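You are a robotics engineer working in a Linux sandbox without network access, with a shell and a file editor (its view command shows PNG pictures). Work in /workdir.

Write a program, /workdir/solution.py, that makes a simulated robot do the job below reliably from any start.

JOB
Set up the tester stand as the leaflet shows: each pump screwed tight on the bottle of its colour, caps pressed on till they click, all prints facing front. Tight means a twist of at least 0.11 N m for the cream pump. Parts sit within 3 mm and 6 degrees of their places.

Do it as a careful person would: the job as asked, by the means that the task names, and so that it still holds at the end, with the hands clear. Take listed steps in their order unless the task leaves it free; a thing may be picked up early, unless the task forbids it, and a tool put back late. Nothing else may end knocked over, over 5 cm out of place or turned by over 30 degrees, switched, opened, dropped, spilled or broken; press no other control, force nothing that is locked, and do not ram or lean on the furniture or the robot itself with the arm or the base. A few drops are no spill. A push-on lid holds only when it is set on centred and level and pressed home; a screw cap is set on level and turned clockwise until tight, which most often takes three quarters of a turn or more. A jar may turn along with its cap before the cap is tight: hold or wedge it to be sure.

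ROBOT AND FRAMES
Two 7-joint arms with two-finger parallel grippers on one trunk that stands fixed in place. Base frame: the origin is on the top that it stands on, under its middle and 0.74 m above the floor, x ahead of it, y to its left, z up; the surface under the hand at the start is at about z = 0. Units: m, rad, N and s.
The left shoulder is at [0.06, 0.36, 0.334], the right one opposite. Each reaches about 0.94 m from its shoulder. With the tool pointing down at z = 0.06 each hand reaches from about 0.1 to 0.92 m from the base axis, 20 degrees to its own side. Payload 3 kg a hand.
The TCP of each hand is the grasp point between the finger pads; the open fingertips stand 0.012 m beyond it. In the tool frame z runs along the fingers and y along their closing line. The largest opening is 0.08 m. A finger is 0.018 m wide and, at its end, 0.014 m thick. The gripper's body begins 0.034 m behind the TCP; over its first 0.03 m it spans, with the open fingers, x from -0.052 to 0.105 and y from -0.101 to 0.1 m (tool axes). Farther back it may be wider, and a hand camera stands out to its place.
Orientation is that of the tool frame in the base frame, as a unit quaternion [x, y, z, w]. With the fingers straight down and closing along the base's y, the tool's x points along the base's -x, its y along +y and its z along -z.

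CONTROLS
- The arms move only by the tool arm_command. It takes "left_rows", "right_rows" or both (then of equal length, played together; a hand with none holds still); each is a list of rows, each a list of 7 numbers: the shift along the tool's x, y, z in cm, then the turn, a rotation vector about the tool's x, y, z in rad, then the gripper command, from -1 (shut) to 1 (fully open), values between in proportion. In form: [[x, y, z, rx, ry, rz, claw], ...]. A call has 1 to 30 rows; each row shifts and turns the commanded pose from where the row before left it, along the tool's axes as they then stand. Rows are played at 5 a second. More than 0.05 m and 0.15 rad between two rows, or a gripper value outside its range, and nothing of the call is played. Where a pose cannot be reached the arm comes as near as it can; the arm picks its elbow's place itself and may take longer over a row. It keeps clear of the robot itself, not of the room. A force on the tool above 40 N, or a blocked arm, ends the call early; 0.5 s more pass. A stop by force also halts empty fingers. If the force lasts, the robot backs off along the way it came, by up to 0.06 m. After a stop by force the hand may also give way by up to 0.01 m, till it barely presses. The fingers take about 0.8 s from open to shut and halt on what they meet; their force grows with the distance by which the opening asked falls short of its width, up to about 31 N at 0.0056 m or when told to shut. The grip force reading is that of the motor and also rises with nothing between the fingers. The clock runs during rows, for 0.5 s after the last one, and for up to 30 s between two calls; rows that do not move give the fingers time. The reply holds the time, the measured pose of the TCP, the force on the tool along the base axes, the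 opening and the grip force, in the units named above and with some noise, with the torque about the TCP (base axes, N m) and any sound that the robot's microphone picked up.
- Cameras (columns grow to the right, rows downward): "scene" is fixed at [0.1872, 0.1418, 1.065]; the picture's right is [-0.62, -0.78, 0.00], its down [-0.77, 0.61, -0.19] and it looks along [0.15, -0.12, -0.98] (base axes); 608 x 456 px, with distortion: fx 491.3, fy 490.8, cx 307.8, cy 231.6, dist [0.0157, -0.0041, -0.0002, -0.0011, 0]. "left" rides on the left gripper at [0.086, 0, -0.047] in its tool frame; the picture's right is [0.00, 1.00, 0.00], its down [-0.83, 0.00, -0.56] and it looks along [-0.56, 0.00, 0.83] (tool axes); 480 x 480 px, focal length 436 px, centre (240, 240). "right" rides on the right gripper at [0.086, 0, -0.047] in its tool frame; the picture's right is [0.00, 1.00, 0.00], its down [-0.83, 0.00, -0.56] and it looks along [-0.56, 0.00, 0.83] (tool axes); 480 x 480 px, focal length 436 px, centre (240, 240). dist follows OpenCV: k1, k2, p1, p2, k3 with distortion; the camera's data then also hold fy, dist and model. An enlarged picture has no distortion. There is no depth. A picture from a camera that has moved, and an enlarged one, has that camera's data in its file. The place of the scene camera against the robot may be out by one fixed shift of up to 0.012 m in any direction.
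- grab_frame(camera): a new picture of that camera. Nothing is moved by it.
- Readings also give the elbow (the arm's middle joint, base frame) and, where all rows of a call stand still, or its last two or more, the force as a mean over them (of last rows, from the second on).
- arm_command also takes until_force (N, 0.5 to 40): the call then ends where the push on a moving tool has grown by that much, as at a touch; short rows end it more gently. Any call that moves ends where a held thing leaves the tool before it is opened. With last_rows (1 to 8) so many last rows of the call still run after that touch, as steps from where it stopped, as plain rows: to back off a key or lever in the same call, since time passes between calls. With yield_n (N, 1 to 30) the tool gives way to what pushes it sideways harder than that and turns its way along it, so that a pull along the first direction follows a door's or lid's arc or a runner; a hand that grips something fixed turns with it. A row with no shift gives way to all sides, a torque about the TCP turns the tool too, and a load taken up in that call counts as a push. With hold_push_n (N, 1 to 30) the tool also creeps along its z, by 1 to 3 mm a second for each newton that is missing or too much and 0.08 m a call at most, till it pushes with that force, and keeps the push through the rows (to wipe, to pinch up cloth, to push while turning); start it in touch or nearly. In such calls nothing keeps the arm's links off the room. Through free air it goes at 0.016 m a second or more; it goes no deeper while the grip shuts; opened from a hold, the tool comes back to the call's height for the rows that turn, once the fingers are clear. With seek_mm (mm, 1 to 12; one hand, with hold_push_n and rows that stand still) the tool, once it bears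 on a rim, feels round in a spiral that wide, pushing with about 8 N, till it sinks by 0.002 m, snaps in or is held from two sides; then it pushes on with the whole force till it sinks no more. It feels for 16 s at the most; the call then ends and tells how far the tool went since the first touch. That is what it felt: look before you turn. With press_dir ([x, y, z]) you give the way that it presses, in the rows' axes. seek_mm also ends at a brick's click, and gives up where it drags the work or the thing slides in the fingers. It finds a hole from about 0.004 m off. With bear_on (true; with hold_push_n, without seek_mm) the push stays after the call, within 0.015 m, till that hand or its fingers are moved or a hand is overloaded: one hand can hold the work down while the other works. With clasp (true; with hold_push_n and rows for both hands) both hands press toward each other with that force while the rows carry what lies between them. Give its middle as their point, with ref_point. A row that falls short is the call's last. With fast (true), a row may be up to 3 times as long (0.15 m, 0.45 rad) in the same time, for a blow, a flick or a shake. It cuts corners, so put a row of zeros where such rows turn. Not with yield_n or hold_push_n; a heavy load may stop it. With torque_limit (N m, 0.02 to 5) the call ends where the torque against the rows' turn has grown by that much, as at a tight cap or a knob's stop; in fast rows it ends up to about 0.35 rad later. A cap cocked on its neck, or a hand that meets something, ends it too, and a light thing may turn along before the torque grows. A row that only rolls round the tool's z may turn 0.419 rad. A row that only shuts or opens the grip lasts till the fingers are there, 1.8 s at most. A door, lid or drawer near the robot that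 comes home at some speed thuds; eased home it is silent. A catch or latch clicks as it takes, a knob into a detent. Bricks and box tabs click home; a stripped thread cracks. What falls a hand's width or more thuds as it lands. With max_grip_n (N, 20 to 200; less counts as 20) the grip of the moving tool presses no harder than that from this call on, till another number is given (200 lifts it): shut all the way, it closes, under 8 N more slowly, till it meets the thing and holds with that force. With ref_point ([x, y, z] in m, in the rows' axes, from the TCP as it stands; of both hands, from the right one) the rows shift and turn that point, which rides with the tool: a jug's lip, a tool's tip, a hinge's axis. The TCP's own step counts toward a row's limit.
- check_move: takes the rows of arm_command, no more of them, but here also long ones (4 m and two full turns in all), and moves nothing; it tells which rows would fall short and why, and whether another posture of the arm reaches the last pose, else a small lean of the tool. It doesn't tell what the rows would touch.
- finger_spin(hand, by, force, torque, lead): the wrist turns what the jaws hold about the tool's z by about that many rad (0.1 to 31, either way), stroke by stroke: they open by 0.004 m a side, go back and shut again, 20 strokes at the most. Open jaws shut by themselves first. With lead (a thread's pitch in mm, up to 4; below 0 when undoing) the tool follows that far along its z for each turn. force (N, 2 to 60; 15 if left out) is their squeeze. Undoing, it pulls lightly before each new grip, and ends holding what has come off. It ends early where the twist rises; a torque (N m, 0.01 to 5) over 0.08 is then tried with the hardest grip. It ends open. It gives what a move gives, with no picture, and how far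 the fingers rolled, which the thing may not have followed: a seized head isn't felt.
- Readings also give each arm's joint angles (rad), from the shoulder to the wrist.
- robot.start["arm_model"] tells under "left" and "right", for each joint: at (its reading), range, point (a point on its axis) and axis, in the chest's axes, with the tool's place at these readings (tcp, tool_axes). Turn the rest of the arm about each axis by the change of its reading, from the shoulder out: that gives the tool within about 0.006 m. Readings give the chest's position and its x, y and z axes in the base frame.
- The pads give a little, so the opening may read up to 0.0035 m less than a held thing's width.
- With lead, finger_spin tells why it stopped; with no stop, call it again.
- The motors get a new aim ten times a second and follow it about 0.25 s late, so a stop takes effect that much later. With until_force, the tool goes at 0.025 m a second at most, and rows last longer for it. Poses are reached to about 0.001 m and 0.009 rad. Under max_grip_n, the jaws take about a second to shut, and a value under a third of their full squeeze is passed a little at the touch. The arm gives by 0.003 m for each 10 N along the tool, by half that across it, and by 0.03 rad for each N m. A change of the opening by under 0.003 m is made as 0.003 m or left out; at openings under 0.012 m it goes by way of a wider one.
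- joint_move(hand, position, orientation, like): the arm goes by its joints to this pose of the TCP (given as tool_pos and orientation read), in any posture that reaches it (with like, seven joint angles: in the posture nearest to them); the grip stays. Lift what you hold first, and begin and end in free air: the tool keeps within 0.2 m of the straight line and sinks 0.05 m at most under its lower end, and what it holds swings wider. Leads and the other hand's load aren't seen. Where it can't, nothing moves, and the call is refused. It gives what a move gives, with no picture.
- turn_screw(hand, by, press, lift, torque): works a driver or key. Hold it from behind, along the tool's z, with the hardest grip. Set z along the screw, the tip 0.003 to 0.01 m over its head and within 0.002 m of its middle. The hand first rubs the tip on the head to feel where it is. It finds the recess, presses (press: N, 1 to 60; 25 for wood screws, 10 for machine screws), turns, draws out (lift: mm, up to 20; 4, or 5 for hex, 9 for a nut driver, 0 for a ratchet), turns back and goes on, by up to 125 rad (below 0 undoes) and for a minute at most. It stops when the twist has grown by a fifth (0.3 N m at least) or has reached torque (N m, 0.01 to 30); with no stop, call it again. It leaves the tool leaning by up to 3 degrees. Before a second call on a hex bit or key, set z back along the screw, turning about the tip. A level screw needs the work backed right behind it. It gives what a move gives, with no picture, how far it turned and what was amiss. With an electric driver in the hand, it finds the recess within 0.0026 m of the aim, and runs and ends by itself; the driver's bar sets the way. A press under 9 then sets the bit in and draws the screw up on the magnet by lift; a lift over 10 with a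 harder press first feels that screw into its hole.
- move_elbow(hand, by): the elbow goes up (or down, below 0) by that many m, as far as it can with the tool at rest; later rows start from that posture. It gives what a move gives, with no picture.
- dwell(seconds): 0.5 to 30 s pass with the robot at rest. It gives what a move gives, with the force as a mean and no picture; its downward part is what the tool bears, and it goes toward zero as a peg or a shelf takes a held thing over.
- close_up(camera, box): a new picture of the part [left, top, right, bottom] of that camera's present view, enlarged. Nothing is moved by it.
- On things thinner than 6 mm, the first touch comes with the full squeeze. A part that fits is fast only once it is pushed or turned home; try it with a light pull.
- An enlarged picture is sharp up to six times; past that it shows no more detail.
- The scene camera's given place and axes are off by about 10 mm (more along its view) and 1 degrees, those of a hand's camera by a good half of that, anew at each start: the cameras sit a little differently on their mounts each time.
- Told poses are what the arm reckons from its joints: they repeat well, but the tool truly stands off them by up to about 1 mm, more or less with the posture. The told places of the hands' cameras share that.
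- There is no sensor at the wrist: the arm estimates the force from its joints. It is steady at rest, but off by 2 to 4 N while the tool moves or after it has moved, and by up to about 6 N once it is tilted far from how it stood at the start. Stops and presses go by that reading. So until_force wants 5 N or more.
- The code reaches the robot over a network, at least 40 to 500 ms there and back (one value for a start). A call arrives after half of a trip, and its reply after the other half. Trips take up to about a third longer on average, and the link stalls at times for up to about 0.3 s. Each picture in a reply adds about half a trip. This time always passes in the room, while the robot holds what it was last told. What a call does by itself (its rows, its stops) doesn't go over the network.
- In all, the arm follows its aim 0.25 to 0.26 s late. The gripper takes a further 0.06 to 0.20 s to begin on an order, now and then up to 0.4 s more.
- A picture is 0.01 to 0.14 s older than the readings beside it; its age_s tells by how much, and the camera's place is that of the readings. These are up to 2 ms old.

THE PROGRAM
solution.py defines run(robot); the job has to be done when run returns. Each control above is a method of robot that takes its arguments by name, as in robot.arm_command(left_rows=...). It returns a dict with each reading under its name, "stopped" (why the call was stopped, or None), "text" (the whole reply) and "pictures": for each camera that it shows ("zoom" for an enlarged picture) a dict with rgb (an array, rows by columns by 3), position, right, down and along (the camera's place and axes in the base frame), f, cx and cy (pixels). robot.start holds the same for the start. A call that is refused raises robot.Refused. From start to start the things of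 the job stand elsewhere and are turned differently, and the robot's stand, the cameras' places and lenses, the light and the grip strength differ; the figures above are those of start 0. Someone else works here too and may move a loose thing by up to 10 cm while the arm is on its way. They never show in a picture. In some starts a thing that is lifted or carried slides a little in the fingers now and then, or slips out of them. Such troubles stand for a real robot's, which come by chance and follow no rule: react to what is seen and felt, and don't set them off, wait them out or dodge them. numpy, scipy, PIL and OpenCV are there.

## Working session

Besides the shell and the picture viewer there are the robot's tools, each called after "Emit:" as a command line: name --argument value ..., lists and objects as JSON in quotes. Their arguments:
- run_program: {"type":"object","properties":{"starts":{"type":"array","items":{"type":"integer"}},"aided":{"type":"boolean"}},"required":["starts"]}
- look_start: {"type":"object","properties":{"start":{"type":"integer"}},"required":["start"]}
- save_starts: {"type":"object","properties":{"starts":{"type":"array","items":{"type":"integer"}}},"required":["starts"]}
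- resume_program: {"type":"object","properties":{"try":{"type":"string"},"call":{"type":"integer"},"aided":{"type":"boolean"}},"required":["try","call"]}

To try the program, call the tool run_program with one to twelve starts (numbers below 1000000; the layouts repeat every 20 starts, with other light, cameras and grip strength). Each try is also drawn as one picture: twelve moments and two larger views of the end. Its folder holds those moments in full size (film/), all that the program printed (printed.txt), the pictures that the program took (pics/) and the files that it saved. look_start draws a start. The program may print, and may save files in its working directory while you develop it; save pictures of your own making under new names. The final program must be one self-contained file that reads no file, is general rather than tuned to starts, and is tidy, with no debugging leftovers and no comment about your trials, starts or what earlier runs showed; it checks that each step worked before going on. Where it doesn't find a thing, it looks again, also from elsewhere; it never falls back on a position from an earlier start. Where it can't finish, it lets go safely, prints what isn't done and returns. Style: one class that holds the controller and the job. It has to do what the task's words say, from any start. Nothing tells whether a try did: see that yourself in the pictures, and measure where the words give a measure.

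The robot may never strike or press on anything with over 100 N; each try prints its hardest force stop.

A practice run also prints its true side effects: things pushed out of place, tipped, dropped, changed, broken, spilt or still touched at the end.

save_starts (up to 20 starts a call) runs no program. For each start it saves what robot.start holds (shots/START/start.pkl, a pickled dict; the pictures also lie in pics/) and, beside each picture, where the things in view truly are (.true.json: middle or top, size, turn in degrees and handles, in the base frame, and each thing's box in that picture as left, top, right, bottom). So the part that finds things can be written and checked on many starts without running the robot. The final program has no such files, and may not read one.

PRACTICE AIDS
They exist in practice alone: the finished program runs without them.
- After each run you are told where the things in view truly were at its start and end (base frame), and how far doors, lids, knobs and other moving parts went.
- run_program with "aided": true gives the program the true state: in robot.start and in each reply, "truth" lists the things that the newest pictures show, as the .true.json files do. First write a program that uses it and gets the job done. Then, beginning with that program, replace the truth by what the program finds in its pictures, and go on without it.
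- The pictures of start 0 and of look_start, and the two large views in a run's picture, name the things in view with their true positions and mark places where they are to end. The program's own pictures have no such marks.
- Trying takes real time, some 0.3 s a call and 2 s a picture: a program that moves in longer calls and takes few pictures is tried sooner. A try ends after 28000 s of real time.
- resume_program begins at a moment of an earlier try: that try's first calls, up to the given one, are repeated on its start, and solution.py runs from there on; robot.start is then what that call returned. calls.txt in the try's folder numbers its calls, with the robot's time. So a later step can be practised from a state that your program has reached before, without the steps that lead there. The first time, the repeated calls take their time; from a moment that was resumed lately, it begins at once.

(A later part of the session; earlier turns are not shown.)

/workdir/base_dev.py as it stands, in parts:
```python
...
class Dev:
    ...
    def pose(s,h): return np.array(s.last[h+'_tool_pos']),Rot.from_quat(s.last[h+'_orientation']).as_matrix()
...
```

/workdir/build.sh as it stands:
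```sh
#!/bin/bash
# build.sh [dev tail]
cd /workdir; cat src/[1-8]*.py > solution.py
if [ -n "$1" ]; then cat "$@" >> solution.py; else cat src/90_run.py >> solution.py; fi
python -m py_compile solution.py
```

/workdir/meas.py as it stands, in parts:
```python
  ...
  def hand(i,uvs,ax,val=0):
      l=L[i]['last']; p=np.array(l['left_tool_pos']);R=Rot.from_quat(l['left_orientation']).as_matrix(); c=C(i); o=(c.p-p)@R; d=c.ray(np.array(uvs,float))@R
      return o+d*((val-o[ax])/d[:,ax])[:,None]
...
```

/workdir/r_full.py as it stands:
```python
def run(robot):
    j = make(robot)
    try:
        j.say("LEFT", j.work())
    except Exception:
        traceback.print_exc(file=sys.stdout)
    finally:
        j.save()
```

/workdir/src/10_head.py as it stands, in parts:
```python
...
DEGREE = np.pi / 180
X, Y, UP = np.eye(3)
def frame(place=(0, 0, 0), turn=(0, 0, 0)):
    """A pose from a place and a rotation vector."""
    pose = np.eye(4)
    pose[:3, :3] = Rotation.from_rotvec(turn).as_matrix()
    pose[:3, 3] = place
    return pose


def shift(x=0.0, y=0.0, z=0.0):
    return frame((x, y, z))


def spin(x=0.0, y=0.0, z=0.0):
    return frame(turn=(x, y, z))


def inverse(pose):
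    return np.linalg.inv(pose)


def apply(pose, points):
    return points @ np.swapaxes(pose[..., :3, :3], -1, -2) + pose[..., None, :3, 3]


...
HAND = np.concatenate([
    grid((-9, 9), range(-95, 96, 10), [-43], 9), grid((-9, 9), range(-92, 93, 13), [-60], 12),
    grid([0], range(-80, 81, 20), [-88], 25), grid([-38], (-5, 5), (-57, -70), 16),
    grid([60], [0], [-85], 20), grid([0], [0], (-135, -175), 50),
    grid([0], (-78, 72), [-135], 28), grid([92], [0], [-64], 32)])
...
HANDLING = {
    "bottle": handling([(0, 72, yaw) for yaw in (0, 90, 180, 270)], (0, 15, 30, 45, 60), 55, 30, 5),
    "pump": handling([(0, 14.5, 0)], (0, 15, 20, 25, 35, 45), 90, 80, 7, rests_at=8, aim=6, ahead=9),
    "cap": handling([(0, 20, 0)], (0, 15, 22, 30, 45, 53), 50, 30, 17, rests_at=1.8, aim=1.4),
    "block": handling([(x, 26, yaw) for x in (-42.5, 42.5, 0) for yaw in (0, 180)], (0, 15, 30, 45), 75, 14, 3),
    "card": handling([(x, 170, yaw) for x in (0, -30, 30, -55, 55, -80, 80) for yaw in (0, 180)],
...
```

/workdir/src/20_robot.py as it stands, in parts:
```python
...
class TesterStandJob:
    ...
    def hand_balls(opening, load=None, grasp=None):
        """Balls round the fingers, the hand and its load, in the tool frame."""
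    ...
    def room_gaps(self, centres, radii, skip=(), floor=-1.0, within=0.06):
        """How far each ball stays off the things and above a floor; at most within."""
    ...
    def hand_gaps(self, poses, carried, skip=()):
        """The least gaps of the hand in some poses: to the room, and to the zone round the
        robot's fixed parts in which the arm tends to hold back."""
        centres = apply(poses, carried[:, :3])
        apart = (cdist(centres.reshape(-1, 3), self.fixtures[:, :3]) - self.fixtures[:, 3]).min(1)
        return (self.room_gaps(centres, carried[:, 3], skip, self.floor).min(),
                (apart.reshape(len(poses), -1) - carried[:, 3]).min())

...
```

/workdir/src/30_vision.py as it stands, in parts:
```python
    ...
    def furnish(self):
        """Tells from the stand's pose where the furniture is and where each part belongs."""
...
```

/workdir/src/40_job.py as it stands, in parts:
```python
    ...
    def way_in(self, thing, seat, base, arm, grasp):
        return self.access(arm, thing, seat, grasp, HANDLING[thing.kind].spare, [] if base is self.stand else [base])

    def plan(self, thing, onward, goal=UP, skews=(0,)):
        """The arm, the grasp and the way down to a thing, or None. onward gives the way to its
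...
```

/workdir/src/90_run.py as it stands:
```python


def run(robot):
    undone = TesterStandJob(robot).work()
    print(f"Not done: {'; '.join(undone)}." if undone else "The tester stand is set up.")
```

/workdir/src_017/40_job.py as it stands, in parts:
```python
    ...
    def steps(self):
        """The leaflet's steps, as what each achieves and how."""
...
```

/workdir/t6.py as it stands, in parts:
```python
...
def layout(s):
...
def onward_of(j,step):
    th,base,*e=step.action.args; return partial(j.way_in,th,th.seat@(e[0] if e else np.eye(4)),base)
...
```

View /workdir/runs/031_start2061/film.png

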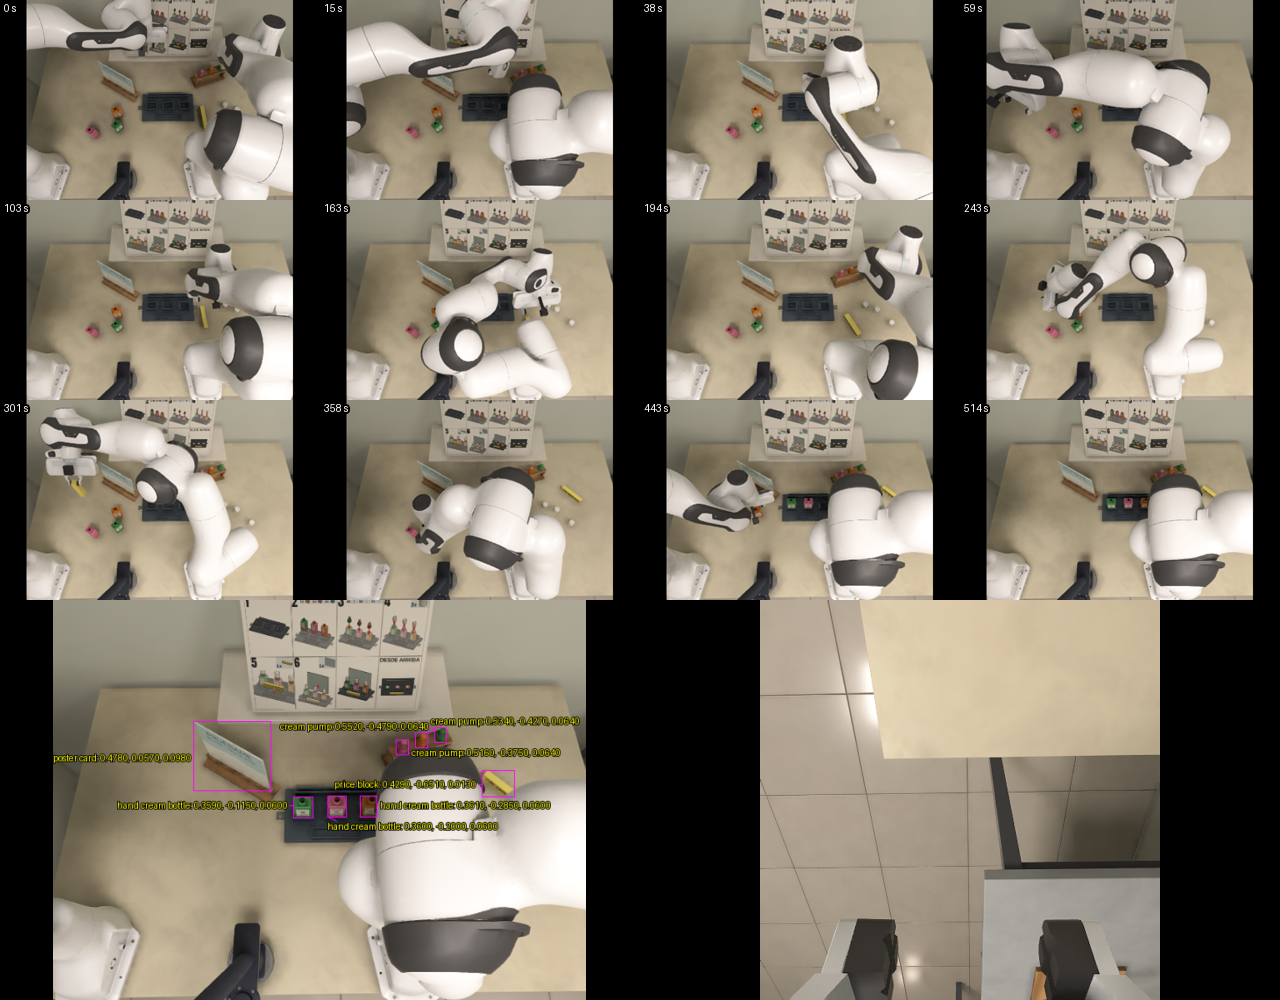

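```bash
cd /workdir && head -c 600 runs/031_start2069/calls.txt; echo; grep -h "left the tool" runs/02[0-9]*/moves.txt | awk '{print $2,$4,$5,$6,$7,$8,$9}' | cut -c1-110; echo; grep -c "left the tool" runs/031*/calls.txt; cat t6.py
```

```text
1 0.2 s grab_frame
2 4.7 s joint_move
3 8.8 s joint_move
4 9.0 s grab_frame
5 11.3 s joint_move
6 11.6 s grab_frame
7 14.2 s joint_move
8 14.5 s grab_frame
9 16.3 s joint_move
10 16.5 s grab_frame
11 18.9 s joint_move
12 19.1 s grab_frame
13 21.7 s joint_move
14 22.0 s grab_frame
15 26.4 s joint_move
16 29.2 s joint_move
17 32.0 s joint_move
18 32.3 s grab_frame
19 34.7 s joint_move
20 35.0 s grab_frame
21 37.4 s joint_move
22 37.7 s grab_frame
23 39.4 s joint_move
24 39.6 s grab_frame
25 42.2 s joint_move
26 42.5 s grab_frame
27 44.6 s joint_move
28 44.8 s grab_frame
29 48.8 s joint_move
30 4
161s r arm_c glide<lift<take<take<relocate<free_block<atte [0.2991, -0.3824, 0.0593]
222s r arm_c glide<lift<take<take<relocate<free_block<atte [0.3634, -0.3707, 0.118]
374s r joint swing<travel<take_turn<hover<set_in<install<a [0.3037, -0.0396, 0.1233]
116s l arm_c glide<lift<take<take<fetch<install<attempt<at [0.1656, -0.1394, 0.1795]
130s r arm_c glide<lift<take<take<relocate<free_block<atte [0.3419, -0.3776, 0.0577]
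942s r arm_c glide<lift<take<take<fetch<install<attempt<at [0.3389, -0.5563, 0.0501]
996s r arm_c glide<lift<take<take<fetch<install<attempt<at [0.3717, -0.61, 0.1606]
832s r arm_c glide<lift<take<take<fetch<install<attempt<at [0.4558, -0.4581, 0.1005]
117s l arm_c glide<lift<take<take<relocate<free_block<atte [0.2447, -0.1346, 0.1497]
924s l arm_c glide<lift<take<take<fetch<install<attempt<at [0.2499, -0.2935, 0.1573]
965s r joint swing<travel<take_turn<hover<set_in<install<a [0.2984, 0.1571, 0.1632]
961s l arm_c glide<lift<take<take<fetch<install<attempt<at [0.2587, -0.1281, 0.0502]
133s r arm_c glide<lift<take<take<fetch<install<attempt<at [0.2125, 0.1334, 0.1656]
238s r joint swing<travel<take_turn<set_down<set_down<relo [0.3139, -0.641, 0.3113]
330s r arm_c glide<lift<take<take<fetch<install<attempt<at [0.4181, 0.3364, 0.1913]

runs/031_start2060/calls.txt:0
runs/031_start2061/calls.txt:0
runs/031_start2063/calls.txt:0
runs/031_start2069/calls.txt:0
runs/031_start2072/calls.txt:0
runs/031_start2079/calls.txt:0
# offline planning on the true layouts
from ld import *
import re
def layout(s):
    j=job(s); T={}
    for f in glob.glob(f'shots/{s}/**/*.true.json',recursive=True):
        d=json.load(open(f)); d=d if isinstance(d,list) else d.get('things',d)
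        for t in d: T.setdefault((t['name'],*np.round(t['centre'],2)),t)
    lf=[t for t in T.values() if t['name']=='leaflet'][0]
    j.find_stand=None
    if lf['yaw']>-60: P=frame((.395,-.17,0) if lf['centre'][0]>.59 else (.3246,-.0993,0),(0,0,-45*DEGREE))
    else: P=frame((.36,{0:.1}.get(s,min((.1,-.1,-.2,.2,0),key=lambda y:abs(y-lf['centre'][1]))),0),(0,0,-np.pi/2))
    j.leaf=apply(inverse(P),np.array([lf['centre']]))[0]; j.stand.pose=P; j.furnish(); j.floor=0
    for t in T.values():
        kind={v:k for k,v in TRUE_NAME.items()}.get(t['name'])
        if not kind: continue
        pose=frame(np.array(t['centre'])-[0,0,TRUE_MID[kind]],(0,0,t['yaw']*DEGREE))
        if kind in('bottle','cap','block','rest','rack'): pose[2,3]=0
        c=[x for x in j.things.values() if x.kind==kind and x.pose is None]
        if c: c[0].pose=pose
    j.readings=dict(j.readings)
    for a in j.arms.values(): j.readings[f'{a.hand}_joint angles']=j.parking(a)*[0.3,1,1,1,1,1,1]
    for t in j.things.values(): t.votes=np.array([1.,0,-10,-10][:len(t.shape.twins)])
    return j
def chain(j,th,onward,later={}):
    '''moves th (in thought) till it can go on; returns text, ok'''
    out=[]
    for _ in range(5):
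        with j.imagining(later): plan=j.plan(th,onward)
        if plan: return out,plan
        same = UP if upright(th.pose) else unit(th.pose[2, :3])
        for goal in () if th.kind in HOLDERS and upright(th.pose) else (*j.quarter_turns(th), same):
            p=j.plan_move(th,goal,onward,later)
            if p: break
        else: return out,None
        arm,g,way,down=p; out.append(f"{arm.hand[0]}{goal.round(1)}c{way.cost:.0f}+{down.cost:.0f}".replace(' ',''))
        th.pose=down.spot@inverse(resting(th.shape,goal))@resting(th.shape,np.round(goal))
    return out,None
def onward_of(j,step):
    th,base,*e=step.action.args; return partial(j.way_in,th,th.seat@(e[0] if e else np.eye(4)),base)
if __name__=='__main__':
  for s in map(int,sys.argv[1:]):
    j=layout(s); out=[]; t0=time.time(); steps=j.steps()
    B=j.things['block']; later={n:t.seat for n,t in j.things.items() if t.kind in('bottle','pump','cap')}
    if B.pose is not None:
        o,p=chain(j,B,onward_of(j,steps[-2]),later); out+=['STAGE']*len(o)+o+['NOSTAGE']*(not p)
    for st in steps[2:]:
        th,f=st.thing,st.action.func
        if th.pose is None: out.append('?'); th.pose=th.seat; continue
        try:
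            if f==j.tighten: arm,q,low,arc=j.plan_strokes(th); out.append(f'{arm.hand[0]}{arc:.1f}' if arc<2.29 else '')
            elif f==j.press_home: arm,touch,way=j.plan_press(th); out.append(f'pr{np.arccos(-touch[2,2])/DEGREE:.0f}' if touch[2,2]>-.99 else '')
            else:
                on=onward_of(j,st); o,p=chain(j,th,on); out+=o
                if not p: raise Setback()
                arm,g,way=p; w2=on(arm,g)
                out.append(f"{th.kind[:3]}:{arm.hand[0]}{np.arccos(-g[2,2])/DEGREE:.0f}°{way.cost:.0f}+{w2.cost:.0f}"+(f'x{g[0,3]/MM:.0f}' if th.kind=='card' else '')); j.active=arm
        except Setback as e: out.append('FAIL '+th.kind)
        th.pose=th.seat
    print(s,f'{time.time()-t0:.0f}s',' '.join(filter(None,out)),flush=True)
```

```bash
cd /workdir && cat > t70.py <<'EOF'
# pumps and card: planning under jitter
from t6 import *
rng=np.random.default_rng(0)
for s in map(int,sys.argv[1:]):
    out=[]
    for rep in range(5):
        j=layout(s); steps=j.steps()
        j.stand.pose=j.stand.pose@frame((*rng.normal(0,.001,2),0),(0,0,rng.normal(0,.005))); j.furnish()
        d=shift(*rng.normal(0,.0015,2))
        for t in j.things.values():
            if t.pose is None: continue
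            if t.kind in('rack','pump','card','rest'): t.pose=d@t.pose
            if t.kind=='bottle': t.pose=t.seat
        o=[]
        for st in steps[2:]:
            th=st.thing
            if th.kind in('pump','card') and st.action.func==j.install and th.pose is not None:
                p=j.plan(th,onward_of(j,st)); o.append(f"{p[0].hand[0]}{np.arccos(-p[1][2,2])/DEGREE:.0f}c{p[2].cost:.0f}" if p else 'FAIL')
            th.pose=th.seat
        out.append(','.join(o))
    print(s,' | '.join(out),flush=True)
EOF
(OMP_NUM_THREADS=1 nohup python t70.py $(seq 0 19) > o1.txt 2>&1 &) ; ./build.sh dev.py r_full.py
```

```text
(no output)
```

Emit:
run_program --starts '[2060,2061,2069,2079]' --aided true

```text
start 2060: the program ran to its end; ended at 1060 s after 505 calls; force stops 0; side effects: none; picture: runs/032_start2060/film.png
truly, at the start (base frame, m): hand cream bottle middle [0.435, 0.359, 0.048], turned -31.0 degrees; hand cream bottle middle [0.445, 0.474, 0.048], turned -103.0 degrees; hand cream bottle middle [0.31, 0.375, 0.048], turned -45.0 degrees; poster card middle [0.547, 0.353, 0.098], turned -96.0 degrees; price block middle [0.153, 0.182, 0.013], turned -5.0 degrees; cream pump middle [0.462, -0.121, 0.064], turned -111.0 degrees; dust cap middle [0.177, -0.104, 0.015], turned -109.0 degrees; cream pump middle [0.5, -0.018, 0.064], turned -111.0 degrees; dust cap middle [0.269, -0.129, 0.015], turned -70.0 degrees; cream pump middle [0.481, -0.07, 0.064], turned -111.0 degrees; dust cap middle [0.251, -0.294, 0.015], turned -144.0 degrees; leaflet middle [0.684, 0.1, 0.273], turned -90.0 degrees; card rest middle [0.547, 0.353, 0.016], turned -96.0 degrees; pump rack middle [0.481, -0.07, 0.037], turned -111.0 degrees
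truly, at the end (base frame, m): hand cream bottle middle [0.36, 0.185, 0.06], turned -90.0 degrees; hand cream bottle middle [0.361, 0.1, 0.06], turned -90.0 degrees; hand cream bottle middle [0.36, 0.015, 0.06], turned -89.0 degrees; poster card middle [0.42, 0.1, 0.102], turned -90.0 degrees; price block middle [0.306, 0.1, 0.025], turned -90.0 degrees; cream pump middle [0.36, 0.185, 0.084], turned 91.0 degrees; dust cap middle [0.361, 0.1, 0.126], turned -69.0 degrees; cream pump middle [0.361, 0.1, 0.084], turned 93.0 degrees; dust cap middle [0.36, 0.185, 0.126], turned -28.0 degrees; cream pump middle [0.36, 0.015, 0.084], turned 128.0 degrees; dust cap middle [0.36, 0.015, 0.126], turned -99.0 degrees
[503 1060s] LEFT []
[503 1060s] real 1028s cpu 140s pictures 101

start 2061: the program ran to its end; ended at 1230 s after 598 calls; force stops 0; side effects: none; picture: runs/032_start2061/film.png
truly, at the start (base frame, m): hand cream bottle middle [0.248, 0.05, 0.048], turned -46.0 degrees; hand cream bottle middle [0.22, 0.168, 0.048], turned -124.0 degrees; hand cream bottle middle [0.32, 0.057, 0.048], turned -74.0 degrees; poster card middle [0.478, 0.057, 0.098], turned -122.0 degrees; price block middle [0.3, -0.382, 0.013], turned 6.0 degrees; cream pump middle [0.552, -0.479, 0.064], turned -71.0 degrees; dust cap middle [0.366, -0.499, 0.015], turned -60.0 degrees; cream pump middle [0.516, -0.375, 0.064], turned -71.0 degrees; dust cap middle [0.339, -0.556, 0.015], turned -98.0 degrees; cream pump middle [0.534, -0.427, 0.064], turned -71.0 degrees; leaflet middle [0.684, -0.2, 0.273], turned -90.0 degrees; pump rack middle [0.534, -0.427, 0.037], turned -71.0 degrees; card rest middle [0.478, 0.057, 0.016], turned -122.0 degrees
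truly, at the end (base frame, m): hand cream bottle middle [0.36, -0.115, 0.06], turned -89.0 degrees; hand cream bottle middle [0.36, -0.2, 0.06], turned -90.0 degrees; hand cream bottle middle [0.36, -0.285, 0.06], turned -89.0 degrees; poster card middle [0.42, -0.2, 0.102], turned -90.0 degrees; price block middle [0.306, -0.2, 0.025], turned -90.0 degrees; cream pump middle [0.36, -0.115, 0.084], turned -118.0 degrees; dust cap middle [0.36, -0.115, 0.126], turned 45.0 degrees; cream pump middle [0.36, -0.2, 0.084], turned -71.0 degrees; dust cap middle [0.36, -0.285, 0.126], turned -124.0 degrees; cream pump middle [0.36, -0.285, 0.084], turned -69.0 degrees; dust cap middle [0.36, -0.2, 0.126], turned -79.0 degrees
[54 118s]    set_down block [0.3806 0.2494 0.    ] [-0.  0.  1.]
[510 1055s] STOP joint_move stopped (left hand): the held thing left the tool; the commanded pose is now the measured one
[510 1055s] heard thud
Setback: the block slipped out of the fingers.
Setback: the card does not sit in its place.
[598 1230s] LEFT []
[598 1230s] real 1284s cpu 207s pictures 118

start 2069: the program ran to its end; ended at 1473 s after 698 calls; force stops 0; side effects: none; picture: runs/032_start2069/film.png
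truly, at the start (base frame, m): hand cream bottle middle [0.07, 0.128, 0.048], turned 119.0 degrees; hand cream bottle middle [-0.038, 0.16, 0.048], turned -78.0 degrees; hand cream bottle middle [0.08, -0.09, 0.048], turned 145.0 degrees; poster card middle [0.213, 0.187, 0.098], turned -28.0 degrees; price block middle [0.451, -0.023, 0.013], turned 136.0 degrees; cream pump middle [0.603, -0.277, 0.064], turned -11.0 degrees; dust cap middle [0.387, -0.286, 0.015], turned -65.0 degrees; cream pump middle [0.495, -0.256, 0.064], turned -11.0 degrees; dust cap middle [0.416, -0.366, 0.015], turned -40.0 degrees; cream pump middle [0.549, -0.267, 0.064], turned -11.0 degrees; dust cap middle [0.49, -0.46, 0.015], turned -42.0 degrees; leaflet middle [0.554, 0.13, 0.273], turned -45.0 degrees; pump rack middle [0.549, -0.267, 0.037], turned -11.0 degrees
truly, at the end (base frame, m): hand cream bottle middle [0.266, -0.039, 0.06], turned -45.0 degrees; hand cream bottle middle [0.326, -0.099, 0.06], turned -45.0 degrees; hand cream bottle middle [0.386, -0.16, 0.06], turned -45.0 degrees; poster card middle [0.368, -0.056, 0.102], turned -45.0 degrees; price block middle [0.286, -0.137, 0.025], turned -45.0 degrees; cream pump middle [0.266, -0.039, 0.084], turned -134.0 degrees; dust cap middle [0.266, -0.039, 0.126], turned -36.0 degrees; cream pump middle [0.326, -0.099, 0.084], turned -179.0 degrees; dust cap middle [0.326, -0.099, 0.126], turned 11.0 degrees; cream pump middle [0.386, -0.16, 0.084], turned 156.0 degrees; dust cap middle [0.386, -0.16, 0.126], turned 2.0 degrees
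[56 129s]    set_down block [ 0.339  -0.5091  0.    ] [0. 0. 1.]
[512 1113s] STOP joint_move stopped (right hand): the held thing left the tool; the commanded pose is now the measured one
[512 1113s] heard thud
Setback: the block slipped out of the fingers.
[550 1170s]    set_down block [ 0.3744 -0.3901  0.06  ] [-1. -0.  0.]
[586 1258s]    set_down block [-0.2622  0.0917  0.    ] [0. 0. 1.]
[621 1323s] STOP joint_move stopped (left hand): the held thing left the tool; the commanded pose is now the measured one
[621 1323s] heard thud
Setback: the block slipped out of the fingers.
[696 1473s] LEFT []
[696 1473s] real 1506s cpu 237s pictures 147

start 2079: the program ran to its end; ended at 1577 s after 700 calls; force stops 0; side effects: none; picture: runs/032_start2079/film.png
truly, at the start (base frame, m): hand cream bottle middle [0.209, 0.321, 0.048], turned -67.0 degrees; hand cream bottle middle [0.377, 0.407, 0.048], turned -162.0 degrees; hand cream bottle middle [0.246, 0.051, 0.048], turned 101.0 degrees; poster card middle [0.479, 0.248, 0.098], turned -71.0 degrees; cream pump middle [0.437, -0.375, 0.064], turned -85.0 degrees; dust cap middle [0.191, -0.237, 0.015], turned -109.0 degrees; cream pump middle [0.427, -0.266, 0.064], turned -85.0 degrees; dust cap middle [0.283, -0.221, 0.015], turned 110.0 degrees; cream pump middle [0.432, -0.321, 0.064], turned -85.0 degrees; dust cap middle [0.32, -0.303, 0.015], turned 110.0 degrees; leaflet middle [0.678, -0.007, 0.273], turned -90.0 degrees; card rest middle [0.479, 0.248, 0.016], turned -71.0 degrees; pump rack middle [0.432, -0.321, 0.037], turned -85.0 degrees
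truly, at the end (base frame, m): hand cream bottle middle [0.36, 0.085, 0.06], turned -89.0 degrees; hand cream bottle middle [0.36, -0.001, 0.06], turned -90.0 degrees; hand cream bottle middle [0.36, -0.085, 0.06], turned -90.0 degrees; poster card middle [0.42, 0.0, 0.102], turned -90.0 degrees; price block middle [0.306, 0.0, 0.025], turned -90.0 degrees; cream pump middle [0.36, 0.085, 0.084], turned -156.0 degrees; dust cap middle [0.36, 0.085, 0.126], turned -116.0 degrees; cream pump middle [0.36, -0.001, 0.084], turned 137.0 degrees; dust cap middle [0.36, -0.085, 0.126], turned 134.0 degrees; cream pump middle [0.36, -0.085, 0.084], turned 109.0 degrees; dust cap middle [0.36, -0.001, 0.126], turned 109.0 degrees
[136 298s] STOP joint_move stopped (left hand): the held thing left the tool; the commanded pose is now the measured one
[136 298s] heard thud
Setback: the orange bottle slipped out of the fingers.
[153 333s]    set_down orange bottle [0.3808 0.4528 0.016 ] [-0.  1.  0.]
[177 381s] STOP joint_move stopped (left hand): the held thing left the tool; the commanded pose is now the measured one
[177 381s] heard thud, thud
Setback: the orange bottle slipped out of the fingers.
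[197 422s] STOP joint_move stopped (left hand): the held thing left the tool; the commanded pose is now the measured one
[197 422s] heard thud
Setback: the orange bottle slipped out of the fingers.
[235 514s]    set_down orange bottle [ 0.4139 -0.5834  0.022 ] [1. 0. 0.]
[695 1577s] LEFT []
[695 1577s] real 1519s cpu 192s pictures 133
```

```bash
cd /workdir; cat o1.txt; grep -h "left the tool" runs/032*/moves.txt | awk '{print $1,$2,$4,$5,$6,$7,$8,$9}' | cut -c1-110
```

```text
0 r0c1,r0c1,r0c0,l0c1 | r0c1,r0c0,r0c0,l0c1 | r0c1,r0c1,l0c1,l0c1 | r0c0,r0c1,l0c1,l0c2 | r0c0,r0c1,r0c0,l0c2
1 FAIL,r15c1,r20c3,r0c0 | FAIL,r15c1,r20c3,r0c0 | FAIL,r15c1,r20c3,r0c0 | r25c4,r15c1,r15c4,r0c0 | r25c5,r15c1,r20c2,r0c0
2 r0c1,r0c1,r0c1,l0c1 | r0c1,r0c0,r0c1,l0c1 | r0c1,r0c1,r0c1,l0c0 | r0c1,r0c0,r0c1,l0c1 | r0c1,r0c1,r0c1,l0c1
3 r0c1,r0c1,l0c0,l0c1 | r0c1,l0c0,l0c0,l0c1 | r0c1,l0c0,l0c0,l0c0 | r0c1,l0c0,l0c0,l0c1 | r0c1,l0c0,l0c0,l0c1
4 r0c0,r0c1,r0c0,r0c1 | r0c0,r0c0,r0c0,r0c1 | r0c0,r0c1,r0c0,r0c1 | r0c0,r0c1,r0c0,r0c1 | r0c0,r0c0,r0c0,r0c1
5 r0c2,r0c1,r0c1,r0c1 | r0c1,r0c1,r0c1,r0c1 | r0c2,r0c1,r0c2,r0c1 | r0c1,r0c1,r0c2,r0c1 | r0c1,r0c1,r0c2,r0c1
6 r0c1,r0c0,r0c1,r15c3 | r0c1,r0c0,r0c1,r15c3 | r0c1,r0c0,r0c1,r0c4 | r0c1,r0c0,r0c1,r15c4 | r0c1,r0c0,r0c1,r15c3
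7 r0c0,r0c0,r0c0,r0c1 | r0c0,r0c0,r0c0,r0c1 | r0c0,r0c0,r0c0,r0c1 | r0c0,r0c0,r0c0,r0c1 | r0c0,r0c0,r0c0,r0c1
8 r0c0,r0c0,r0c0,l0c1 | r0c0,r0c0,r0c0,l0c1 | r0c0,r0c0,r0c0,r0c0 | r0c0,r0c0,r0c0,l0c1 | r0c0,r0c0,r0c0,l0c1
9 r0c0,r0c0,r0c0,r0c2 | r0c0,r0c0,r0c0,r0c2 | r0c0,r0c0,r0c0,r0c2 | r0c0,r0c0,r0c0,r0c2 | r0c0,r0c0,r0c0,r0c2
10 r20c4,r0c0,r15c1,l0c1 | r25c4,r0c0,r15c1,l0c1 | l35c4,r0c0,l15c2,l0c1 | r20c4,r0c0,r15c1,l0c1 | r25c4,r0c0,l15c1,l0c1
11 r0c1,r0c2,r0c1,l0c0 | r0c0,r0c1,r0c2,l0c0 | r0c2,r0c2,r0c2,l0c0 | r0c1,r0c2,r0c2,l0c0 | r0c1,r0c2,r0c1,l0c0
12 r0c1,r0c1,r0c0,l0c1 | r0c1,r0c1,r0c0,r0c1 | r0c1,r0c1,r0c0,r0c1 | r0c1,r0c1,r0c0,r0c1 | r0c1,r0c1,r0c0,r0c1
13 r0c0,r0c0,r0c0,r0c1 | r0c0,r0c0,r0c0,r0c1 | r0c0,r0c0,r0c0,r0c1 | r0c0,r0c0,r0c0,r0c1 | r0c0,r0c0,r0c0,r0c1
14 r0c0,l25c4,r15c1,l0c1 | r0c1,r25c4,r15c1,l0c1 | r0c1,l25c4,r15c1,l0c2 | r0c1,l25c4,l15c1,l0c1 | r0c0,l25c4,r15c1,l0c2
15 r0c1,r0c1,r0c1,r0c1 | r0c1,r0c1,r0c1,r0c1 | r0c1,r0c1,r0c1,r0c1 | r0c1,r0c1,r0c1,r0c1 | r0c1,r0c1,r0c1,r0c1
16 r0c0,l20c4,l15c1,l0c1 | r0c0,r20c3,r0c3,l0c1 | r0c0,r20c3,r0c2,r0c1 | r0c0,r20c3,l15c1,l0c1 | r0c0,l20c3,r0c3,l0c1
17 r0c2,l0c1,r0c1,r0c3 | r0c2,l0c1,r0c1,r0c3 | r0c2,r0c1,r0c1,r0c3 | r0c2,l0c1,l0c1,r0c3 | r0c2,l0c1,r0c1,r0c3
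18 r0c3,r0c1,r15c1 | r0c3,r0c2,r15c1 | r15c2,r0c2,r15c1 | r15c2,r0c2,r15c1 | r15c1,r0c1,r15c1
510 1057s l joint swing<travel<take_turn<hover<set_in<install<a [0.3959, 0.172, 0.1943]
512 1115s r joint swing<swing<travel<take_turn<hover<set_in<ins [0.4039, -0.5457, 0.2835]
621 1327s l joint swing<travel<take_turn<hover<set_in<install<a [-0.1337, 0.1743, 0.2614]
136 301s l joint swing<travel<take_turn<hover<set_in<install<a [0.3114, -0.0308, 0.2171]
177 383s l joint swing<travel<take_turn<hover<set_in<install<a [0.4944, 0.427, 0.304]
197 425s l joint swing<travel<take_turn<hover<set_in<install<a [0.3649, -0.085, 0.2049]
```

```bash
cd /workdir && cat > t71.py <<'EOF'
from t6 import *
j=layout(1); steps=j.steps()
for t in j.things.values():
    if t.kind=='bottle': t.pose=t.seat
th=j.things['green pump']; print(apply(inverse(j.stand.pose),th.pose[None,:3,3]))
d=shift(.0015,0)
for t in j.things.values():
    if t.kind in('rack','pump'): t.pose=d@t.pose
rack=j.things['rack']; kind=HANDLING['pump']
for lean,grasps in j.grasps(th,UP):
  for g in grasps:
    for spare in(.011,.004):
        hand=j.hand_balls(.028+2*spare); res=[]
        for top in (.12,.09):
          for yaw in range(0,360,5):
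            tool=th.pose@spin(z=yaw*DEGREE)@g; line=np.array([shift(z=z)@tool for z in np.linspace(top,0,17)])
            gap,zone=j.hand_gaps(line,hand,[th,rack]); g2=j.hand_gaps(line[-1:],HAND)[0]
            res.append((round(min(gap,g2)*1e3,1),round(gap*1e3,1),top,yaw))
        best=max(res); tool=th.pose@spin(z=best[3]*DEGREE)@g; line=np.array([shift(z=z)@tool for z in np.linspace(best[2],0,17)])
        gg=j.room_gaps(apply(line,hand[:,:3]),hand[:,3],[th,rack]); i=np.unravel_index(gg.argmin(),gg.shape)
        print(lean,g[0,2].round(2),spare,best,i[0],(hand[i[1]]*1e3).round(), [bool(j.way_in(th,th.seat,j.things['green bottle'],a,g)) for a in j.arms.values()])
EOF
OMP_NUM_THREADS=1 timeout 560 python t71.py; tail -1 o1.txt
```

```text
[[0.279 0.192 0.074]]
0 0.0 0.011 (np.float64(-12.5), np.float64(-12.5), 0.12, 90) 16 [-38.  -5. -57.  16.] [True, True]
0 0.0 0.004 (np.float64(-12.5), np.float64(-12.5), 0.12, 90) 16 [-38.  -5. -57.  16.] [True, True]
15 -0.26 0.011 (np.float64(-4.7), np.float64(-4.7), 0.12, 245) 15 [  9. -95. -43.   9.] [True, True]
15 -0.26 0.004 (np.float64(-4.7), np.float64(-4.7), 0.12, 245) 15 [  9. -95. -43.   9.] [True, True]
15 0.26 0.011 (np.float64(-3.0), np.float64(-3.0), 0.12, 90) 15 [ -9. -25. -43.   9.] [True, True]
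15 0.26 0.004 (np.float64(-2.7), np.float64(-2.7), 0.12, 80) 16 [-38.  -5. -57.  16.] [True, True]
20 0.34 0.011 (np.float64(-1.3), np.float64(-1.3), 0.12, 90) 9 [ -3. -31.   6.   6.] [True, True]
20 0.34 0.004 (np.float64(-0.6), np.float64(-0.6), 0.12, 75) 16 [-38.  -5. -57.  16.] [True, True]
20 -0.34 0.011 (np.float64(-4.6), np.float64(-4.6), 0.12, 245) 14 [ 92.   0. -64.  32.] [True, True]
20 -0.34 0.004 (np.float64(-4.6), np.float64(-4.6), 0.12, 245) 14 [ 92.   0. -64.  32.] [True, True]
25 0.42 0.011 (np.float64(-1.2), np.float64(-1.2), 0.12, 90) 9 [ -3. -31.   6.   6.] [True, True]
25 0.42 0.004 (np.float64(0.4), np.float64(0.4), 0.12, 75) 9 [ -3. -24.   6.   6.] [True, True]
25 -0.42 0.011 (np.float64(-4.7), np.float64(-4.7), 0.12, 240) 16 [  0. -39. -25.  13.] [True, True]
25 -0.42 0.004 (np.float64(-4.1), np.float64(-4.1), 0.12, 240) 15 [  9. -95. -43.   9.] [True, True]
35 0.57 0.011 (np.float64(0.0), np.float64(0.0), 0.12, 85) 9 [ -3. -31.   6.   6.] [True, True]
35 0.57 0.004 (np.float64(1.1), np.float64(1.1), 0.12, 75) 16 [  9.  95. -43.   9.] [True, True]
35 -0.57 0.011 (np.float64(-4.3), np.float64(-4.3), 0.12, 260) 16 [ 92.   0. -64.  32.] [True, True]
35 -0.57 0.004 (np.float64(-1.4), np.float64(-1.4), 0.12, 250) 16 [ -9. -95. -43.   9.] [True, True]
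45 -0.71 0.011 (np.float64(0.4), np.float64(0.4), 0.12, 265) 9 [ 3. 31.  6.  6.] [True, True]
45 -0.71 0.004 (np.float64(1.8), np.float64(1.8), 0.12, 255) 9 [ 3. 24.  6.  6.] [True, True]
45 0.71 0.011 (np.float64(0.4), np.float64(0.4), 0.12, 85) 9 [ -3. -31.   6.   6.] [True, True]
45 0.71 0.004 (np.float64(1.8), np.float64(1.8), 0.12, 75) 9 [ -3. -24.   6.   6.] [True, True]
18 r0c3,r0c1,r15c1 | r0c3,r0c2,r15c1 | r15c2,r0c2,r15c1 | r15c2,r0c2,r15c1 | r15c1,r0c1,r15c1
```

```bash
cd /workdir && for d in runs/01[7-9]* runs/02[0-9]* runs/03[12]*; do [ -f $d/printed.txt ] || continue; n=$(wc -l < $d/calls.txt); [ $n -gt 200 ] || continue; echo "$(basename $d) $n: $(grep -h 'slipped out' $d/printed.txt | sed 's/.*the \(.*\) slipped.*/\1/' | tr '\n' ',') | SLID $(grep -h SLID $d/notes.txt 2>/dev/null | grep -v card | awk '{print $6,$7}' | tr '\n' ',') | moved $(grep -h 'no longer' $d/printed.txt | sed 's/.*the \(.*\) is no.*/\1/' | tr '\n' ',')"; done
```

```text
017_start11 288:  | SLID  | moved 
017_start12 274: green bottle, | SLID  | moved 
017_start13 471:  | SLID orange bottle,cap 3, | moved 
017_start14 741: green bottle, | SLID green bottle,orange bottle, | moved 
017_start15 346: cap 1, | SLID  | moved 
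017_start17 502:  | SLID  | moved 
017_start18 389: cap 2, | SLID cap 1,cap 1, | moved 
017_start4 497:  | SLID green bottle, | moved 
017_start5 498:  | SLID  | moved 
017_start9 568:  | SLID  | moved 
018_start20 275:  | SLID  | moved 
018_start22 287:  | SLID  | moved 
018_start23 270:  | SLID  | moved 
018_start25 233:  | SLID  | moved 
018_start27 259:  | SLID  | moved 
018_start32 272:  | SLID  | moved 
018_start34 336:  | SLID  | moved 
018_start37 273:  | SLID  | moved 
019_start14 891:  | SLID pink pump,orange pump, | moved 
019_start21 1202: block,block, | SLID green pump,green pump, | moved cap 1,
019_start29 723:  | SLID  | moved cap 1,
019_start30 967:  | SLID green pump,green pump, | moved 
019_start31 949:  | SLID orange bottle, | moved cap 1,
019_start33 234:  | SLID  | moved 
019_start36 1012: card, | SLID orange pump,cap 3, | moved 
019_start39 1152:  | SLID pink bottle,block SLID, | moved 
021_start1001 710: block,block,green bottle, | SLID orange bottle, | moved 
021_start1008 532:  | SLID  | moved cap 1,
021_start1009 596:  | SLID  | moved cap 1,
021_start1010 606:  | SLID  | moved 
021_start1011 571:  | SLID green bottle,orange bottle, | moved 
021_start1016 364:  | SLID pink bottle,pink pump, | moved 
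021_start1019 575:  | SLID pink bottle,orange bottle, | moved 
024_start1001 771: block,cap 1, | SLID green pump, | moved 
024_start1007 577: block, | SLID  | moved 
024_start1010 589:  | SLID green pump,green pump, | moved 
024_start1013 549: cap 2, | SLID green bottle,cap 2, | moved 
024_start1015 557:  | SLID  | moved 
024_start1016 526:  | SLID cap 1, | moved cap 2,
024_start1017 547:  | SLID cap 3, | moved 
024_start1018 599: block, | SLID  | moved 
025_start1001 494:  | SLID  | moved 
026_start1001 495:  | SLID  | moved 
027_start2020 573: cap 3, | SLID  | moved cap 3,cap 3,cap 3,cap 3,cap 3,cap 3,cap 3,
027_start2022 509:  | SLID  | moved 
027_start2023 823: block, | SLID pink bottle, | moved cap 1,
027_start2024 495:  | SLID  | moved 
027_start2025 547:  | SLID green bottle, | moved 
027_start2026 535:  | SLID green bottle, | moved cap 3,
027_start2028 517:  | SLID pink bottle, | moved 
027_start2031 615: cap 2, | SLID green bottle,pink bottle,pink bottle, | moved cap 2,cap 2,
027_start2034 532:  | SLID green bottle,pink bottle,orange bottle, | moved 
027_start2039 700:  | SLID  | moved 
029_start2034 575:  | SLID  | moved 
031_start2060 728:  | SLID  | moved cap 1,
031_start2061 238: block, | SLID  | moved block,
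031_start2063 578: green bottle,orange bottle, | SLID  | moved 
031_start2069 982: block, | SLID  | moved 
031_start2072 516:  | SLID  | moved 
031_start2079 604:  | SLID  | moved 
032_start2060 503:  | SLID cap 3, | moved 
032_start2061 598: block, | SLID cap 3, | moved 
032_start2069 696: block,block, | SLID green bottle,pink pump, | moved 
032_start2079 695: orange bottle,orange bottle,orange bottle, | SLID pink bottle,orange bottle,orange pump, | moved 
```

```bash
cd /workdir && grep -h SLID runs/02[1-9]*/notes.txt runs/032*/notes.txt | grep -v card | sed 's/.*load [0-9]* //; s/ base.*//; s/  */ /g' | sort | cut -c1-120; for r in 032_start2079:136 032_start2079:177 032_start2079:197 032_start2069:512 032_start2069:621 032_start2061:510; do n=${r#*:}; awk -v n=$n '$1>=n-6 && $1<=n' runs/${r%:*}/moves.txt | sed 's/stopped.*//' | awk '{print $1,$2,substr($6,1,18),$7,$8,$9,$13,$15}' | grep -A9 "set_fingers<grip" | tr '\n' ';'; echo; done
```

```text
cap 1 SLID [ 0.4 0.3 -1. ] [ 0.1 0.5 -0.1] err [-1. -0. -0.5] tilt 0.8/1
cap 2 SLID [ 2.6 0.2 -1.9] [ 0.1 0.1 -0.1] err [-2.8 0.5 0.3] tilt 0.4/1
cap 3 SLID [ 0.5 0.2 -0.6] [0. 0.4 0. ] err [ 0.1 0.5 -0.2] tilt 0.3/0
cap 3 SLID [-0.5 0.1 0.5] [-0.1 1.1 -0. ] err [-0.2 0.5 1. ] tilt 0.8/0
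cap 3 SLID [0.4 1.2 3.8] [-0.2 -0.3 0. ] err [-2.1 -1. 3.2] tilt 0.5/0
green bottle SLID [ 0.1 -0.1 -20.9] [-0. 3.1 -0.1] err [-0.1 0.5 -0.3] yaw -0.1 tilt 3.0/4
green bottle SLID [ 0.1 -0.3 -0.1] [ 0.2 -0.7 0.1] err [-0.6 -0.5 -0.5] yaw 0.1 tilt 0.8/0
green bottle SLID [ 0.2 -0. -0.1] [ 0.2 -1.1 0. ] err [0.4 0.5 0.4] yaw 0.5 tilt 1.1/0
green bottle SLID [ 0.5 -0.1 -0.4] [ 0.1 -0.2 0. ] err [ 1. -0.1 -0. ] yaw -0.2 tilt 0.3/0
green bottle SLID [ 1.4 -0.1 -3.2] [ 0.6 -0.1 0.1] err [-0.8 -0.5 -3.4] yaw -0.1 tilt 0.8/1
green bottle SLID [ 1.4 -0.3 -0.3] [-0.2 -0.6 -0.1] err [-0.5 -0.4 -0.4] yaw -0.4 tilt 0.7/0
green bottle SLID [-0.1 0.4 -0.3] [ 0.1 -0.1 0. ] err [ 0. -0. 0.2] yaw 0.1 tilt 0.3/0
green pump SLID [ 1.4 0.1 -1.2] [ 0.1 0.1 -0. ] err [-0.1 0.4 -0.4] tilt 0.2/0
green pump SLID [ 5.5 -0. -5.2] [ 0.2 -2.3 -0.1] err [ 0.5 -0.7 0. ] tilt 2.4/3
green pump SLID [-4.8 -0.1 3.3] [-0.2 3. 0.1] err [ 3.8 -5. 0.6] tilt 3.0/0
orange bottle SLID [-0.1 -0. -0. ] [-0.1 -0.4 0. ] err [-1.9 0. -0.2] yaw -0.1 tilt 0.7/1
orange bottle SLID [-1.2 0.1 -0.1] [ 0.2 0.5 -0.2] err [ 0.4 -0.3 0. ] yaw 0.1 tilt 0.4/0
orange bottle SLID [-1.2 0.1 0.2] [-0.2 0.7 0.1] err [ 0.8 -0.5 -0.3] yaw 0.0 tilt 1.1/0
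orange bottle SLID [-1.2 0.5 0.4] [ 0.3 0.6 -0.2] err [1.1 0.3 0.4] yaw -0.2 tilt 0.7/0
orange bottle SLID [-1.3 -0.1 -0.7] [ 0.2 0. -0.2] err [ 0. -0.7 -0.7] yaw -0.6 tilt 0.5/0
orange pump SLID [-0.4 -0. -3.2] [-0.2 -1.9 0. ] err [ 0.2 -0. 0.3] tilt 1.8/2
pink bottle SLID [ -2.2 -0.3 -10.3] [-0.6 -0.5 0.1] err [-0.5 -0.3 -0.3] yaw 0.0 tilt 0.7/0
pink bottle SLID [ 0. -0.1 -0.9] [-0.1 -0.1 -0.3] err [-0. -0.3 -0.5] yaw -0.2 tilt 0.1/0
pink bottle SLID [ 0.1 0.7 -0.3] [-0.1 0. -0.1] err [-0.6 0.7 -0.4] yaw -0.1 tilt 0.4/0
pink bottle SLID [ 0.3 -0.1 -8.5] [ 0.2 -0.8 0.1] err [-0.1 0.1 0.7] yaw 0.3 tilt 0.8/0
pink bottle SLID [-0.3 -0.2 -0. ] [ 0.2 -0.5 -0.1] err [-0.3 -0.6 -0.2] yaw -0.0 tilt 0.4/0
pink bottle SLID [-0.6 -0. 0.2] [-0.3 -0.4 -0.2] err [-0.5 -0.2 0.2] yaw -0.5 tilt 0.4/0
pink bottle SLID [-0.6 -0.3 0.2] [-0.1 -0.8 -0.2] err [ 0.4 -0.4 0.3] yaw 0.2 tilt 0.9/0
pink bottle SLID [1. 0.4 0.2] [ 0.1 -1.2 0.1] err [ 0.1 0.6 -0.2] yaw -0.0 tilt 1.2/0
pink pump SLID [-0.2 -0. -4. ] [ 0.1 -0.2 0. ] err [-0.1 -0.6 0.5] tilt 0.2/0
pink pump SLID [-0.4 -0.2 -0.4] [-0.1 -0.1 0. ] err [-0.1 -0.5 -0.5] tilt 0.3/0
133 293s set_fingers<grip<t [0.2462, 0.0518, 0.0721] 0.1] 0.0428;134 296s glide<lift<take<ta [0.2465, 0.0516, 0.102] -1.0] 0.0428;135 298s glide<lift<take<ta [0.2464, 0.053, 0.2075] -2.6] 0.0428;136 301s swing<travel<take_ [0.3114, -0.0308, 0.2171] -1.9] 0.0;
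174 376s set_fingers<grip<t [0.3811, 0.5237, 0.0203] 2.5] 0.0428;175 378s glide<lift<take<ta [0.3808, 0.5235, 0.0496] -2.4] 0.0428;176 381s glide<lift<take<ta [0.3804, 0.5236, 0.1555] -1.5] 0.0428;177 383s swing<travel<take_ [0.4944, 0.427, 0.304] -1.4] 0.0;
191 409s set_fingers<grip<t [0.6262, 0.5291, 0.0202] -0.1] 0.0428;192 411s glide<lift<take<ta [0.6258, 0.5292, 0.0502] -1.8] 0.0428;193 413s glide<lift<take<ta [0.626, 0.5286, 0.1553] -1.5] 0.0428;194 416s swing<swing<travel [0.4782, 0.5253, 0.0654] -0.6] 0.0428;195 418s swing<swing<travel [0.3804, 0.5237, 0.1558] -1.8] 0.0428;196 422s swing<travel<take_ [0.5361, 0.061, 0.4757] -0.7] 0.0428;197 425s swing<travel<take_ [0.3649, -0.085, 0.2049] 0.4] 0.0004;
508 1107s set_fingers<grip<t [0.3634, -0.5346, 0.0261] 3.1] 0.0191;509 1109s glide<lift<take<ta [0.3632, -0.535, 0.0557] 0.2] 0.0191;510 1111s glide<lift<take<ta [0.3627, -0.5343, 0.1616] 0.7] 0.0191;511 1113s swing<travel<take_ [0.3622, -0.5346, 0.2322] 0.9] 0.0191;512 1115s swing<swing<travel [0.4039, -0.5457, 0.2835] 0.4] 0.0;
618 1318s set_fingers<grip<t [-0.2206, 0.0913, 0.0255] -1.4] 0.0191;619 1321s glide<lift<take<ta [-0.2203, 0.0916, 0.0551] -2.6] 0.0191;620 1323s glide<lift<take<ta [-0.2209, 0.0912, 0.1613] -3.3] 0.0191;621 1327s swing<travel<take_ [-0.1337, 0.1743, 0.2614] -0.6] 0.0;
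507 1051s set_fingers<grip<t [0.3809, 0.2087, 0.0254] 0.7] 0.0192;508 1053s glide<lift<take<ta [0.3805, 0.2085, 0.0561] 1.6] 0.0192;509 1055s glide<lift<take<ta [0.3814, 0.2079, 0.1601] 0.4] 0.0192;510 1057s swing<travel<take_ [0.3959, 0.172, 0.1943] 2.8] 0.0;
```

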